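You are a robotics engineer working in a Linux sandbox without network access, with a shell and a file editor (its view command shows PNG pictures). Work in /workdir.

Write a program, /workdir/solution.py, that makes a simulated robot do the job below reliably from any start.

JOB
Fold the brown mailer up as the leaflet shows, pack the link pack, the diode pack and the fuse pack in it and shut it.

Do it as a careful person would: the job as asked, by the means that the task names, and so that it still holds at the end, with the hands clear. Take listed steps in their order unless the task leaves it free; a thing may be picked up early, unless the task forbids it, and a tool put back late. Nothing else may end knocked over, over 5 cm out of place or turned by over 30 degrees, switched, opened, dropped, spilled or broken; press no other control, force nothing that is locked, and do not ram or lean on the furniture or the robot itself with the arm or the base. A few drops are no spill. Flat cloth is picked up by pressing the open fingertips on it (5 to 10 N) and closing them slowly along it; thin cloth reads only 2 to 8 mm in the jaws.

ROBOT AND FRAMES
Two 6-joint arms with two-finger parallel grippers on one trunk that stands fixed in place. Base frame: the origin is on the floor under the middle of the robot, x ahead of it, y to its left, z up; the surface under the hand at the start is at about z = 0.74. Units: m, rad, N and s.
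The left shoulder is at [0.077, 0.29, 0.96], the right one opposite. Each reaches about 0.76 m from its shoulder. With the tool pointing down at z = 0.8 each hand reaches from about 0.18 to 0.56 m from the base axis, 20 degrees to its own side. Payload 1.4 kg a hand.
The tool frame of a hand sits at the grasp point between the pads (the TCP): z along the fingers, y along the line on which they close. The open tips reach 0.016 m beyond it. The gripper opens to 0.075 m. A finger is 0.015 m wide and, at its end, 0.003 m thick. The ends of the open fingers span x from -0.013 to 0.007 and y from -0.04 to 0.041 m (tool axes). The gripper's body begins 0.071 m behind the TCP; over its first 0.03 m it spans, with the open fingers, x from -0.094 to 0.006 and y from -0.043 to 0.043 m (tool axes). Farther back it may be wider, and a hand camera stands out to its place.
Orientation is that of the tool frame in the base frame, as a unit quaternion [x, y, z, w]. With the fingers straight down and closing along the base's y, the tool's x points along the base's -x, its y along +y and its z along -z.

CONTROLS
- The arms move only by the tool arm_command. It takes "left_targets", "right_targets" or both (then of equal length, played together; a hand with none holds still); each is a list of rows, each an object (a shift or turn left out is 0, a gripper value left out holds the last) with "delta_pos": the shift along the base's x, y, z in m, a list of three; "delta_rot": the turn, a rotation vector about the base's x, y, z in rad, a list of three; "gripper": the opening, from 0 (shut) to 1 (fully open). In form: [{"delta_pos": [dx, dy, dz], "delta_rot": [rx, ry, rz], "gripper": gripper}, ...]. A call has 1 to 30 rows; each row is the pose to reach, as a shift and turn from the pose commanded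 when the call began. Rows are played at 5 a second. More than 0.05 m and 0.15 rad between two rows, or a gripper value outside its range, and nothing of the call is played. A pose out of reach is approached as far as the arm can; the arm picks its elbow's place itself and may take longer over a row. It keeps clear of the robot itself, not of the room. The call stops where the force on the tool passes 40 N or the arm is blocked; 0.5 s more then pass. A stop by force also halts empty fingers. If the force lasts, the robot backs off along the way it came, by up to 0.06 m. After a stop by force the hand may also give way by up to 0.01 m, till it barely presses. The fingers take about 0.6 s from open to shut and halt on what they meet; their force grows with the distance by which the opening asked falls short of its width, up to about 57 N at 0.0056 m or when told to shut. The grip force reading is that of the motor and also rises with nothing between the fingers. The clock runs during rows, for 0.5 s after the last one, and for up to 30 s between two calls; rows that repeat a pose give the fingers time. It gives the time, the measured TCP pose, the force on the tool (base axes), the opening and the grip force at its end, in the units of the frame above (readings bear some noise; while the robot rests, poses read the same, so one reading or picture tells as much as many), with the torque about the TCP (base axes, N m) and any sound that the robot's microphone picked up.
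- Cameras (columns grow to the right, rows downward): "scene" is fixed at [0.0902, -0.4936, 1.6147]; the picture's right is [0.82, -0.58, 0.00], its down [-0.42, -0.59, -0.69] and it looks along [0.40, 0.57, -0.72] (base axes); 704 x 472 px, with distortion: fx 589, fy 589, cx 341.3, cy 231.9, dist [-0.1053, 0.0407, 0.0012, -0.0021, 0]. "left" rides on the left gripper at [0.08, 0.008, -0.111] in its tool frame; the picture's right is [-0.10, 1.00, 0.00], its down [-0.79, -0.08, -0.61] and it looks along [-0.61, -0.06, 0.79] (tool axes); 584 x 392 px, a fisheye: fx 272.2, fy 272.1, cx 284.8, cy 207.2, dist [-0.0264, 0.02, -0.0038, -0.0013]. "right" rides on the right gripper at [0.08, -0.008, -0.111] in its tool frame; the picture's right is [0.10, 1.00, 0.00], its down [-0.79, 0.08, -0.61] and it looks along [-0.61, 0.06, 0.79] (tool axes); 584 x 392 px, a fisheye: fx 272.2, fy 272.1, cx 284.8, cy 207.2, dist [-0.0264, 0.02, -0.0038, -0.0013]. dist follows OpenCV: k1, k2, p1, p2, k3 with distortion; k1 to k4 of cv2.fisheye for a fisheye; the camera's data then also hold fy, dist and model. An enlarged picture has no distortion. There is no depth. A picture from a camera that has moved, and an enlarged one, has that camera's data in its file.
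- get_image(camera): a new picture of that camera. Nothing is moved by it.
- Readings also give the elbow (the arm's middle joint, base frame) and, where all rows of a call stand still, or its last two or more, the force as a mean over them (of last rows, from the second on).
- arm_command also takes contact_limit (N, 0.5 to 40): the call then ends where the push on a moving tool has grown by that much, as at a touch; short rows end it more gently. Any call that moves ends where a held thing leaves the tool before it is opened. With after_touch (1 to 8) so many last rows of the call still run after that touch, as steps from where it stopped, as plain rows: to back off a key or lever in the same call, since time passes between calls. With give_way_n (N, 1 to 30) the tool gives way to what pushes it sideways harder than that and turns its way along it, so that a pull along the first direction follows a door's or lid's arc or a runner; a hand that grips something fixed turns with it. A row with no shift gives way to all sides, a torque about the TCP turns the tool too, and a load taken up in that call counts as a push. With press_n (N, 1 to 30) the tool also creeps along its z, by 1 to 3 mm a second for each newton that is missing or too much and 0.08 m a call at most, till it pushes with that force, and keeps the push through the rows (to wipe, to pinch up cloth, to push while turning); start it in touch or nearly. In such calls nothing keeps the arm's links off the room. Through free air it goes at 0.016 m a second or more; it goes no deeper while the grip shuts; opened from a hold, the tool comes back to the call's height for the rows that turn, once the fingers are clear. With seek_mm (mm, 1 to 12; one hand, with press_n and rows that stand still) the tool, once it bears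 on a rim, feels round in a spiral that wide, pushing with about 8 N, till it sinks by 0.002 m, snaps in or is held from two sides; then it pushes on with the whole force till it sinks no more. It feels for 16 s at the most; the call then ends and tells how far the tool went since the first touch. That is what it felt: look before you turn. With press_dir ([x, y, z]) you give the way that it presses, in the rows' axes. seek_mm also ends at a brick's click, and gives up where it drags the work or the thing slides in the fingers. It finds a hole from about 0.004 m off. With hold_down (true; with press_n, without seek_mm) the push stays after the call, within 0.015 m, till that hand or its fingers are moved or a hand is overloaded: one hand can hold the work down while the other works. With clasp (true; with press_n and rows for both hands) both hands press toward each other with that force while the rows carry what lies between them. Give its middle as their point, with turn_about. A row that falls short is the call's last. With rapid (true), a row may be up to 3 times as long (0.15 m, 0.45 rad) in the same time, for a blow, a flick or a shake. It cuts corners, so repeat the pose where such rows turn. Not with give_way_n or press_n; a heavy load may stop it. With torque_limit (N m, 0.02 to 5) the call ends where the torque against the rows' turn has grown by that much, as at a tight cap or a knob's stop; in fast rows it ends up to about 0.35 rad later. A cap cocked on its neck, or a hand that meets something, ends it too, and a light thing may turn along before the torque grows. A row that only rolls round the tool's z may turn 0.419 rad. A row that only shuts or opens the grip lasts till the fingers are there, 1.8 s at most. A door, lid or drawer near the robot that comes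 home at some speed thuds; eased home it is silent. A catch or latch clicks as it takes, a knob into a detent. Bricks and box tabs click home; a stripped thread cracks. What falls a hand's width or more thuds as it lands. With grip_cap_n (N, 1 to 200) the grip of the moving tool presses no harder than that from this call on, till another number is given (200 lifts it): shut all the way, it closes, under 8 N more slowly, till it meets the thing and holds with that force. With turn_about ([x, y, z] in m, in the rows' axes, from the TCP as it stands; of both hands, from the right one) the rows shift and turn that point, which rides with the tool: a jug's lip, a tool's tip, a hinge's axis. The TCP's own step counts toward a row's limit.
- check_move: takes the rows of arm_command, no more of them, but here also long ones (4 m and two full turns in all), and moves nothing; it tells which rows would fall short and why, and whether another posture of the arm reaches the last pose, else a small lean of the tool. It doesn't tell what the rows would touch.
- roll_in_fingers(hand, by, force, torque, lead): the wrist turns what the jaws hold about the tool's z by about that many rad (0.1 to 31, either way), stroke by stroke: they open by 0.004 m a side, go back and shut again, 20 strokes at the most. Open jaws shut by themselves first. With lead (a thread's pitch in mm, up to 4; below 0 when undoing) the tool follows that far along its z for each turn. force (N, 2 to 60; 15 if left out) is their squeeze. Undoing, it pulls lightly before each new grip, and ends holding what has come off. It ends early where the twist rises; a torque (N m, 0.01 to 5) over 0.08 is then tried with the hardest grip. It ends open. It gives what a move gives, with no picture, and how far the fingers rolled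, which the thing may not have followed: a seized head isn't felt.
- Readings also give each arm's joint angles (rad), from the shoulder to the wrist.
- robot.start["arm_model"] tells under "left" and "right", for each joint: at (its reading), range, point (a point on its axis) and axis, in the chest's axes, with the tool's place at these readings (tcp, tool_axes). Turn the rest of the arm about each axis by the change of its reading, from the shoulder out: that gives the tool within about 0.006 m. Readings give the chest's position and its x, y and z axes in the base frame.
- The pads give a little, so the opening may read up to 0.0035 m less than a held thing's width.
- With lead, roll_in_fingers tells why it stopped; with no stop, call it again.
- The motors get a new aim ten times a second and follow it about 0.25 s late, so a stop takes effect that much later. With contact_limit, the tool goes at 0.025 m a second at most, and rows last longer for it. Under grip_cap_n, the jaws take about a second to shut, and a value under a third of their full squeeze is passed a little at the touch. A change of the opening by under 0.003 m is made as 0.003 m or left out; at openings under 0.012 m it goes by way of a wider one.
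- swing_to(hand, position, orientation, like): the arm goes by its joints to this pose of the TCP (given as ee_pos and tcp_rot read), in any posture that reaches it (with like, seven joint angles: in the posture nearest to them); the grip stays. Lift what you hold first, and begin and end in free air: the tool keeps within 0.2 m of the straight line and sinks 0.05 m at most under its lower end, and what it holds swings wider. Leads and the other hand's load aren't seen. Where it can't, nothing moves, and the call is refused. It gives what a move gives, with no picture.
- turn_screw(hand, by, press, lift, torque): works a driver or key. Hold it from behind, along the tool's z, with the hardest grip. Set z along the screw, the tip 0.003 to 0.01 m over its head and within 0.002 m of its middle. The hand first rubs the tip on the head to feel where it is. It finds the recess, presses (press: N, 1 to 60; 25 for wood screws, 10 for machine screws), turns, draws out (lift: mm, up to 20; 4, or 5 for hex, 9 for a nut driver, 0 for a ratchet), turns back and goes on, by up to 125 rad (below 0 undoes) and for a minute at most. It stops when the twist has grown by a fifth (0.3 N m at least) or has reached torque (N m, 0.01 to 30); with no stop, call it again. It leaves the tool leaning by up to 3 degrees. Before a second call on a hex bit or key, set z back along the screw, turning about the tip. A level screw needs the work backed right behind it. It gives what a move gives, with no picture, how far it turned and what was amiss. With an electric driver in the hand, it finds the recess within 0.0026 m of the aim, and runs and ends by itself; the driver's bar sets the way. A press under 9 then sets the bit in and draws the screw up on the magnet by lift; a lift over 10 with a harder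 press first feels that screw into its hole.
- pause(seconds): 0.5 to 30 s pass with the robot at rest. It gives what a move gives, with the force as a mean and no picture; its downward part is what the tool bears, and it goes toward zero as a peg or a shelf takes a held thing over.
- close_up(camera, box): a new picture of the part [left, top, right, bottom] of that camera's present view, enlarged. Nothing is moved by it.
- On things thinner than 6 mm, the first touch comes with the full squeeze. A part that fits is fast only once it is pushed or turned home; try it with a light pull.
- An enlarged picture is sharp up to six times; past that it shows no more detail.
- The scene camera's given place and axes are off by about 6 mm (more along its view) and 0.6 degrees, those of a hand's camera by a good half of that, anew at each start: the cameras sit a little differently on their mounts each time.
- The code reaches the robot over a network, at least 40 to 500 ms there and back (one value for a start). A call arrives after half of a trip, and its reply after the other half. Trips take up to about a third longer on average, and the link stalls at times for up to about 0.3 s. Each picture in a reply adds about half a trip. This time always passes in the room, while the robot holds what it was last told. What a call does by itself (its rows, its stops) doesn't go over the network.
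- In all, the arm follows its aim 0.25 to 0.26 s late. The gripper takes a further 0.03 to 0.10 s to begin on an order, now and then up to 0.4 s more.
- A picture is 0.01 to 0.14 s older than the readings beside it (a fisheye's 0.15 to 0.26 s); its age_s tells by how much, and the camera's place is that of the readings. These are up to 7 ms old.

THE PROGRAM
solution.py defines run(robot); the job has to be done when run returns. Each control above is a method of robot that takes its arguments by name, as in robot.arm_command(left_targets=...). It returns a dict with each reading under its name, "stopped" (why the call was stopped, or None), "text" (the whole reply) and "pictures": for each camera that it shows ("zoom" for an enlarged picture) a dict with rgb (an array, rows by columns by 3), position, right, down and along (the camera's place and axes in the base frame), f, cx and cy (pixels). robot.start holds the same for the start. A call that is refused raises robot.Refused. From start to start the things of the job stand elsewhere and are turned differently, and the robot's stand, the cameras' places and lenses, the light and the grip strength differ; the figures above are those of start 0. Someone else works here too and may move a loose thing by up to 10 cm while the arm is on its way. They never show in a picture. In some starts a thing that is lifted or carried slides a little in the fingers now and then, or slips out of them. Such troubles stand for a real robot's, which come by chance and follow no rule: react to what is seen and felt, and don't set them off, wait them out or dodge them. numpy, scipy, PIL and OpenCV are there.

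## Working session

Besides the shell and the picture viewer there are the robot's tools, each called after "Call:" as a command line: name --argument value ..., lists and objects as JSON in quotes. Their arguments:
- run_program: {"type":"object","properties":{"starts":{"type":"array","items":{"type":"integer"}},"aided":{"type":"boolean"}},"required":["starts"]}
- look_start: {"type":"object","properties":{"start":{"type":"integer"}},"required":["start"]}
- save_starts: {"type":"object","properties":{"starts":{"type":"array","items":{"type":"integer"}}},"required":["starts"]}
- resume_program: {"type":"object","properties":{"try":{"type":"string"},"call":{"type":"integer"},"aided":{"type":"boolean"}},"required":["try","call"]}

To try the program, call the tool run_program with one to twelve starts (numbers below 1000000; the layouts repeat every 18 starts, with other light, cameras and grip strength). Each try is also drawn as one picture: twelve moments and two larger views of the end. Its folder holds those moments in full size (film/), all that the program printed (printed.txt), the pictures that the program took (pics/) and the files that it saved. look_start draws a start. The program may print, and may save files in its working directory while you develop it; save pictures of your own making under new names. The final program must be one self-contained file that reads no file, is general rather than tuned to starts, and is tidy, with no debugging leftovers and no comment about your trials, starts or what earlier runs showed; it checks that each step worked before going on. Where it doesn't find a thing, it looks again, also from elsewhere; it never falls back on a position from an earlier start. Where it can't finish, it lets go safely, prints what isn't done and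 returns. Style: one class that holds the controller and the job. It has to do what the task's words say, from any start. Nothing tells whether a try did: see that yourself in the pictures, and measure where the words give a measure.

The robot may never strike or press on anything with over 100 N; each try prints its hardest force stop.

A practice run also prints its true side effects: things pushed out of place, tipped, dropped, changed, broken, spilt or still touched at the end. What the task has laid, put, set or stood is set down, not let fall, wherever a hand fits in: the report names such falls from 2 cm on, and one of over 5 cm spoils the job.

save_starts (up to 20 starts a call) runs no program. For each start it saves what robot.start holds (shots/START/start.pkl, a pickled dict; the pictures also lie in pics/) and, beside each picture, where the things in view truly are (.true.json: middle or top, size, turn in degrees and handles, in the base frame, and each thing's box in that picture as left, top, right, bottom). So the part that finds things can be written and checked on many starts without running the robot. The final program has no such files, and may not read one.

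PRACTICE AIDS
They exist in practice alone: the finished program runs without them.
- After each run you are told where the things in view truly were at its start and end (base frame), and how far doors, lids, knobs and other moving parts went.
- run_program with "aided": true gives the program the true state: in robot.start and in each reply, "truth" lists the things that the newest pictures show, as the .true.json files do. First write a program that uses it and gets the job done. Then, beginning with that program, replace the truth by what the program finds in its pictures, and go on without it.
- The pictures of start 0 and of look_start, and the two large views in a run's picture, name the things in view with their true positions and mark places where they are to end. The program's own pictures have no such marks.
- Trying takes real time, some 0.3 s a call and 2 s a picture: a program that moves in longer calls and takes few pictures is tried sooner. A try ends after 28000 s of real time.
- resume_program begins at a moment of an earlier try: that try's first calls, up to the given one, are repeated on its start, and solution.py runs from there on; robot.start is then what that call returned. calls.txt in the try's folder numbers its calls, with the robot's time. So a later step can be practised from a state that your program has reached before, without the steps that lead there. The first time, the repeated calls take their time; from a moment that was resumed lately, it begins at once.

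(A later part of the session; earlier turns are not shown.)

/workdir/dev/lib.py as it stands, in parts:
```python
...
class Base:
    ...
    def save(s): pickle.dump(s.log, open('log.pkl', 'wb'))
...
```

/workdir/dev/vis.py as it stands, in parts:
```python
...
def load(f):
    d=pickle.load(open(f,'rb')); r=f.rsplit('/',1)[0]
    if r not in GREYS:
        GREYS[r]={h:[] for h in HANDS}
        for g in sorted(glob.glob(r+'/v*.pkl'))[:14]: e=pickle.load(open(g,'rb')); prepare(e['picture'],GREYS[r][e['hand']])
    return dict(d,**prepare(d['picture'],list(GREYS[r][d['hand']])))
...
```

```bash
cd /workdir && cat > dev/mont91.py <<'E'
import sys, glob, json, numpy as np, cv2
from PIL import Image, ImageDraw
run=sys.argv[1]
dirs=sorted(glob.glob(f'runs/{run}_start*'))
tiles=[];ends=[]
for d in dirs:
    ps=sorted(glob.glob(d+'/pics/*_left.png'))
    best=None
    for p in ps[len(ps)//2:]:
        j=json.load(open(p[:-4]+'.json'))
        im=np.array(Image.open(p).convert('RGB'))
        hsv=cv2.cvtColor(im,cv2.COLOR_RGB2HSV)[40:300,150:440].astype(int)
        h,s,v=hsv[...,0],hsv[...,1],hsv[...,2]
        pur=((h>120)&(h<165)&(s>60)&(v>30)).sum(); gr=((h>40)&(h<85)&(s>50)&(v>30)).sum()
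        sc=min(pur,gr)
        if sc>60 and j['along'][2]<-.75 and j['position'][2]>.9: best=p
    im=Image.open(best or ps[-1]).convert('RGB').crop((110,20,470,320)).resize((400,333))
    ImageDraw.Draw(im).text((4,4),d[-3:]+' '+(best or 'none')[-12:],fill='yellow'); tiles.append(im)
    p=sorted(glob.glob(d+'/pics/*_left.png'))[-1]
    im=Image.open(p).convert('RGB').resize((400,268)); ImageDraw.Draw(im).text((4,4),d[-3:],fill='yellow'); ends.append(im)
for name,T in (('in',tiles),('end',ends)):
    w,h=T[0].size
    M=Image.new('RGB',(4*w,3*h))
    for i,t in enumerate(T): M.paste(t,(i%4*w,i//4*h))
    M.save(f'/tmp/m{run}_{name}.png')
E
python3 dev/mont91.py 091; for n in 137 159 1422 1652; do sed -n "${n}p" solution.py; done
```

```text
    """Joint angles for a tool pose; where the wrist is at a limit, the tool leans and the fingertips keep their place."""
    roots = apply(T, [[x, side * (gap / 2 + .026), z] for x in (.007, -.094) for side in (1, -1) for z in (-.052, -.066)])
        at = (.0565 + np.hypot(tip[0] - .0565, tip[2]), .092 + (tip[1] - .092) / np.cos(self.bend('right wing') * DEG), 100)
        """Presses a side wall's top ever harder with the gripper's body, while the jaws only guide it, till it clicks."""
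```

View /tmp/m091_in.png

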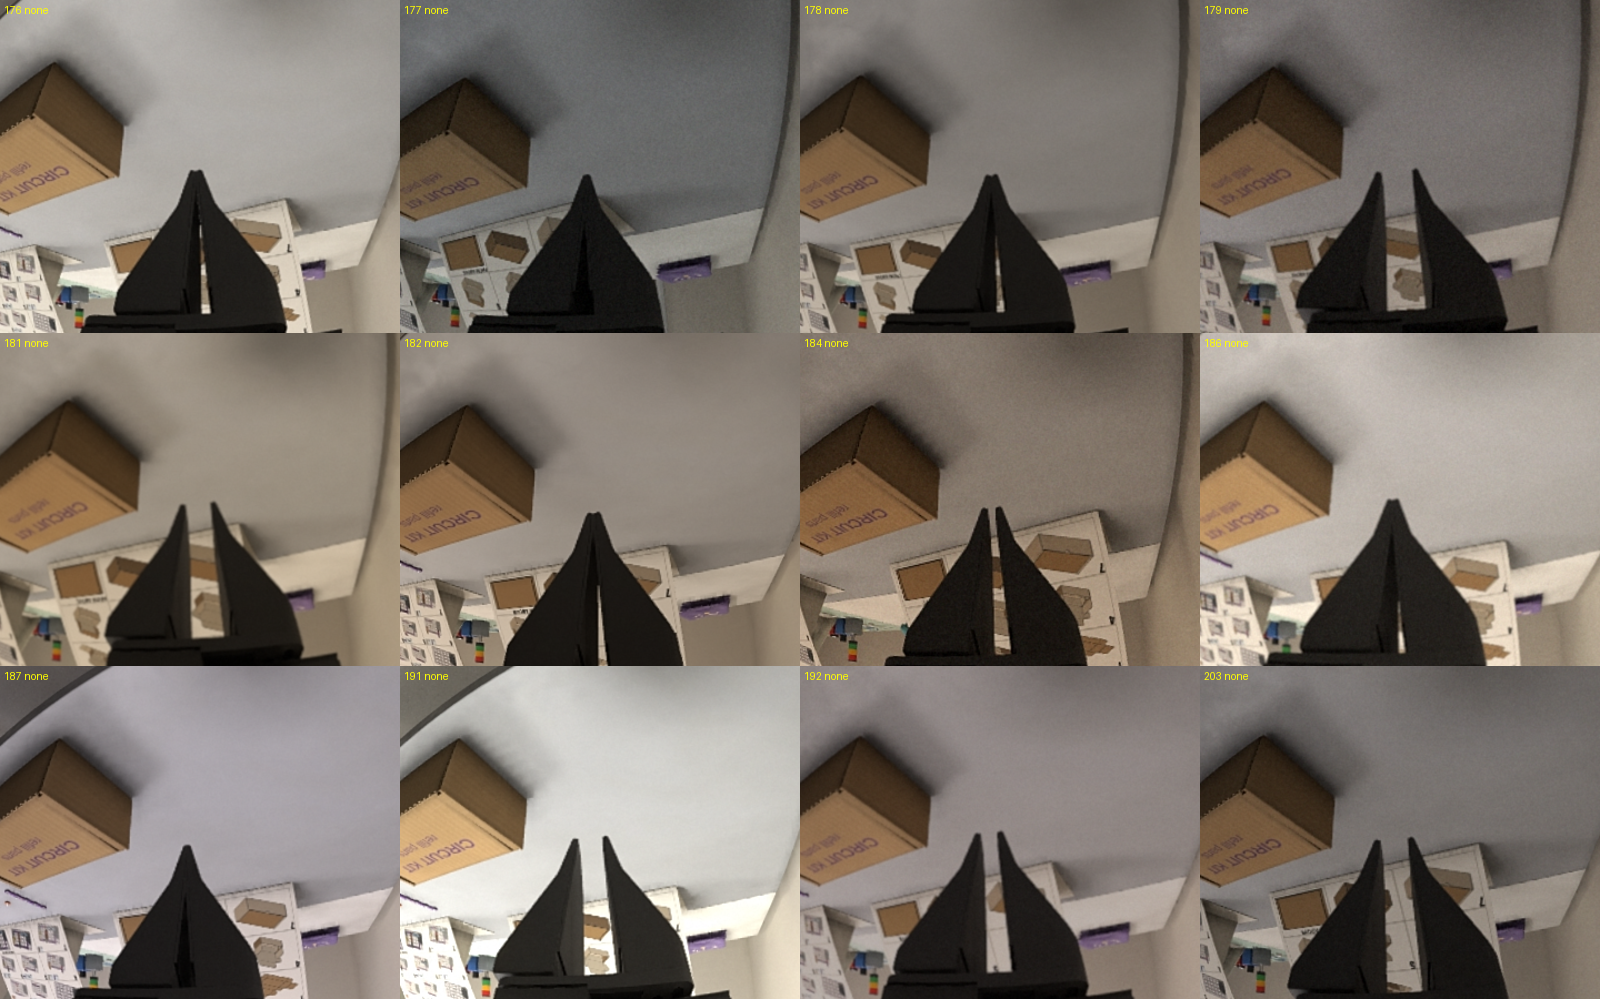

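View /tmp/m091_end.png

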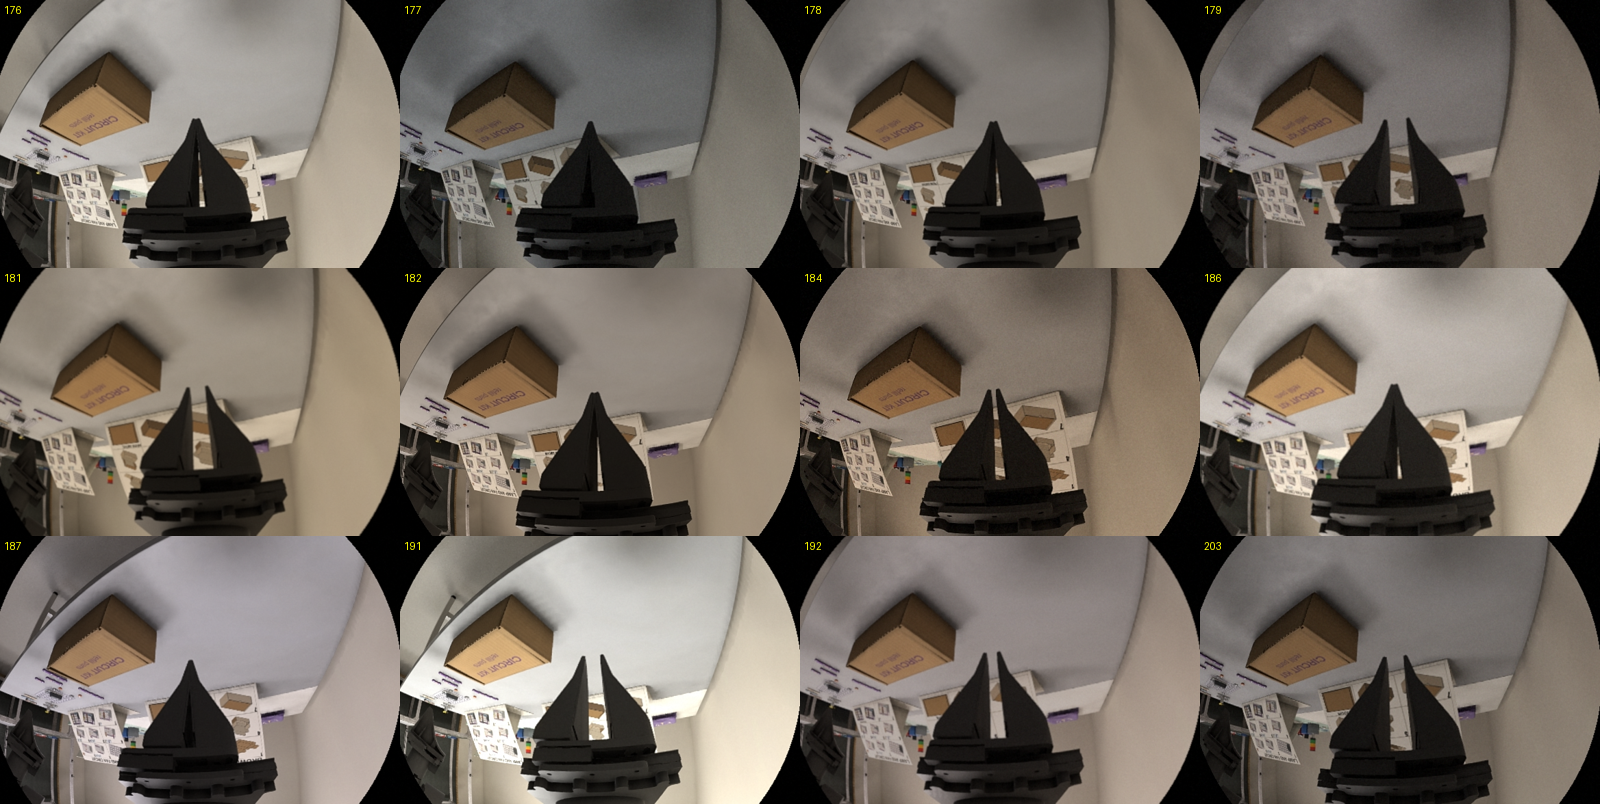

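```bash
cd /workdir && grep -n "OVER_TRAY =" solution.py; python3 - <<'E'
import glob, json, numpy as np
for p in sorted(glob.glob('runs/091_start176/pics/*_left.json'))[-14:]:
    j=json.load(open(p)); print(p[-14:], np.round(j['position'],3), np.round(j['along'],2))
E
```

```text
642:OVER_TRAY = upright([-.035, .03, .13], -80, 3, -10)
/236_left.json [0.228 0.315 0.96 ] [ 0.82 -0.37 -0.43]
/296_left.json [0.23  0.313 0.961] [ 0.82 -0.37 -0.43]
/303_left.json [0.229 0.313 0.961] [ 0.82 -0.37 -0.43]
/338_left.json [0.228 0.312 0.96 ] [ 0.82 -0.37 -0.43]
/349_left.json [0.471 0.302 0.923] [ 0.83 -0.06 -0.55]
/355_left.json [0.458 0.301 0.912] [ 0.83 -0.06 -0.55]
/358_left.json [0.559 0.428 0.896] [ 0.16 -0.94 -0.31]
/370_left.json [0.34  0.186 0.979] [ 0.08 -0.74 -0.67]
/372_left.json [0.23  0.314 0.96 ] [ 0.82 -0.37 -0.43]
/408_left.json [0.23  0.314 0.96 ] [ 0.82 -0.38 -0.43]
/411_left.json [0.23  0.314 0.96 ] [ 0.82 -0.38 -0.43]
/422_left.json [0.23  0.314 0.961] [ 0.82 -0.38 -0.43]
/432_left.json [0.231 0.314 0.96 ] [ 0.82 -0.38 -0.42]
/452_left.json [0.23  0.315 0.962] [ 0.83 -0.37 -0.43]
```

```bash
cd /workdir && python3 - <<'E'
import glob, json, numpy as np
from PIL import Image, ImageDraw
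T=[]
for d in sorted(glob.glob('runs/091_start*')):
    best=None
    for p in sorted(glob.glob(d+'/pics/*_left.json')):
        j=json.load(open(p))
        if np.linalg.norm(np.array(j['along'])-[.08,-.74,-.67])<.2 and j['position'][2]>.95: best=p[:-5]+'.png'
    im=Image.open(best).convert('RGB').crop((110,0,470,300)).resize((400,333))
    ImageDraw.Draw(im).text((4,4),d[-3:]+' '+best[-12:],fill='yellow'); T.append(im)
w,h=T[0].size
M=Image.new('RGB',(4*w,3*h))
for i,t in enumerate(T): M.paste(t,(i%4*w,i//4*h))
M.save('/tmp/m091_in2.png')
E
```

```text
(no output)
```

View /tmp/m091_in2.png

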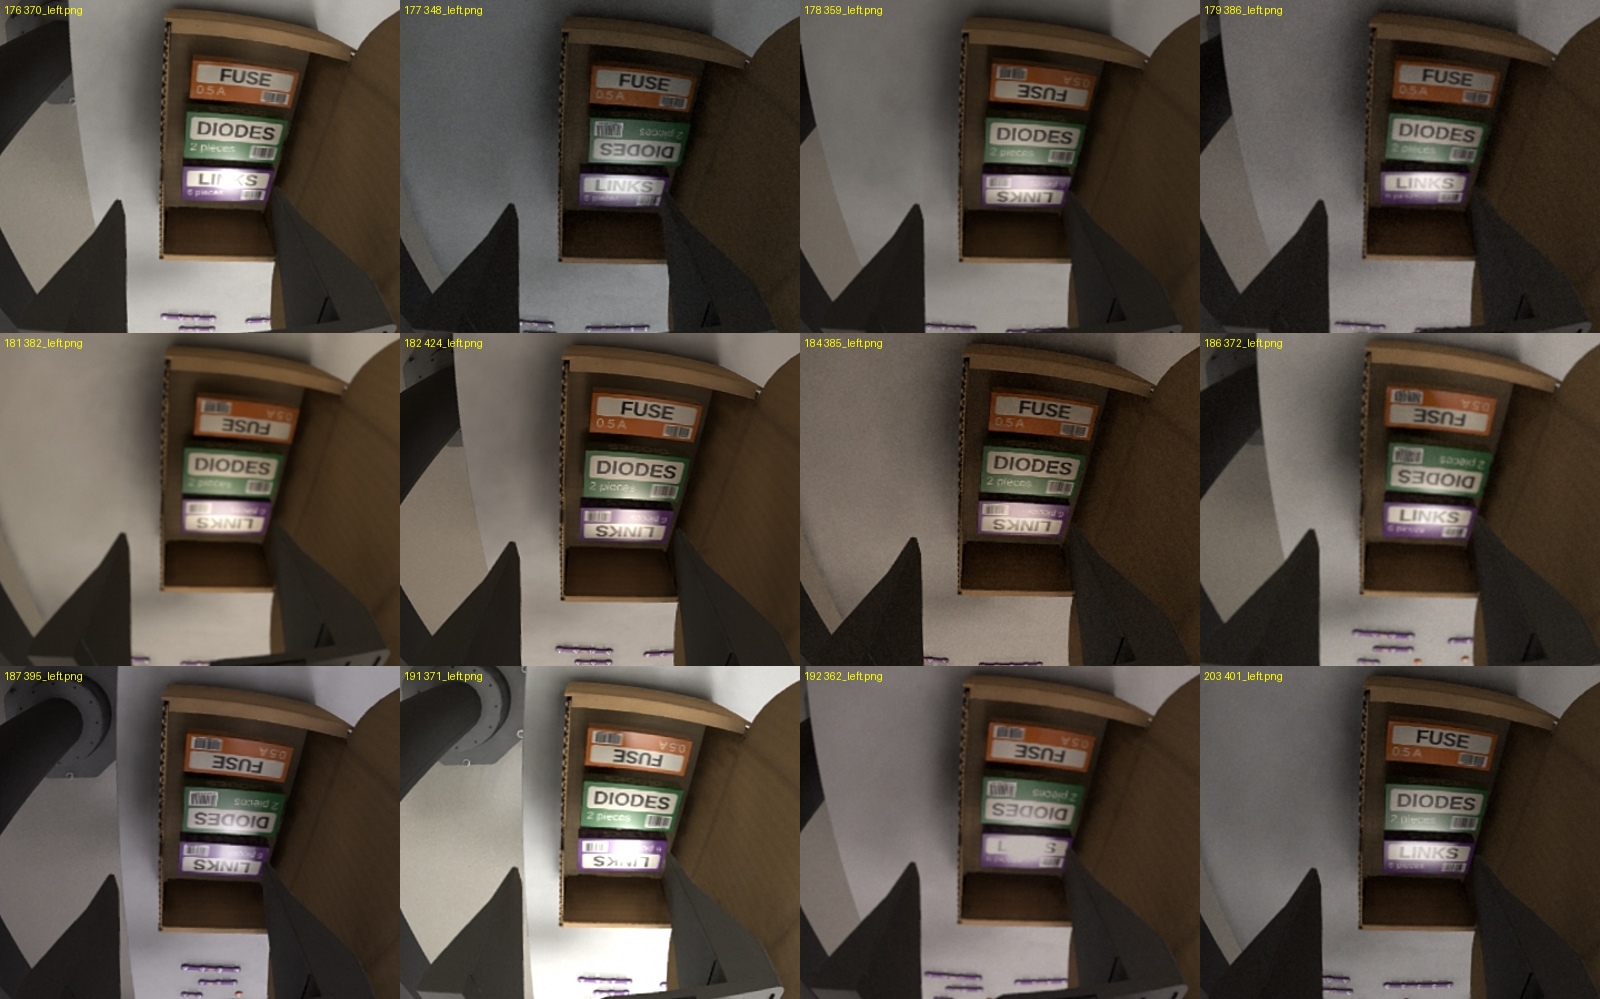

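```bash
cd /workdir && cmp solution.py runs/091_start176/solution.py && echo "identical to tested"; grep -n "^import\|^from\|^class\|^def run" solution.py; grep -n -i "open(\|truth\|pickle\|imwrite\|\.save(\|np\.load\|print(" solution.py; grep -n -i "#.*\(start [0-9]\|earlier\|tried\|debug\|todo\)" solution.py
```

```text
identical to tested
7:import re
8:from contextlib import suppress
10:import cv2
11:import numpy as np
12:from scipy.ndimage import map_coordinates
13:from scipy.spatial.transform import Rotation
795:class Job:
1864:def run(robot):
462:def footprint(size, margin=0.):
527:    outline, above = placed([footprint(size)], *place)[0], eye[2] - TABLE
600:    scores = np.max([covered(votes, ringed(stamp(placed([footprint(size)], 0, 0, yaw)), CELL))
1078:        return drawn([placed([footprint(size)], *place)[0] for *place, size in packs])
1152:        mailer = BLANK if self.bend('back') < 45 else [footprint((.15, .24))]
1154:        shape = stamp(placed([footprint(size, .005)], 0, 0, yaw))
1822:            print(f'Setback: {trouble}')
1851:                print(f'The {hand} hand is not clear: {error}')
1859:                print(f'Stopped: {error}. Not done: ' + ', '.join(name for name, *_ in steps[done:]))
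```

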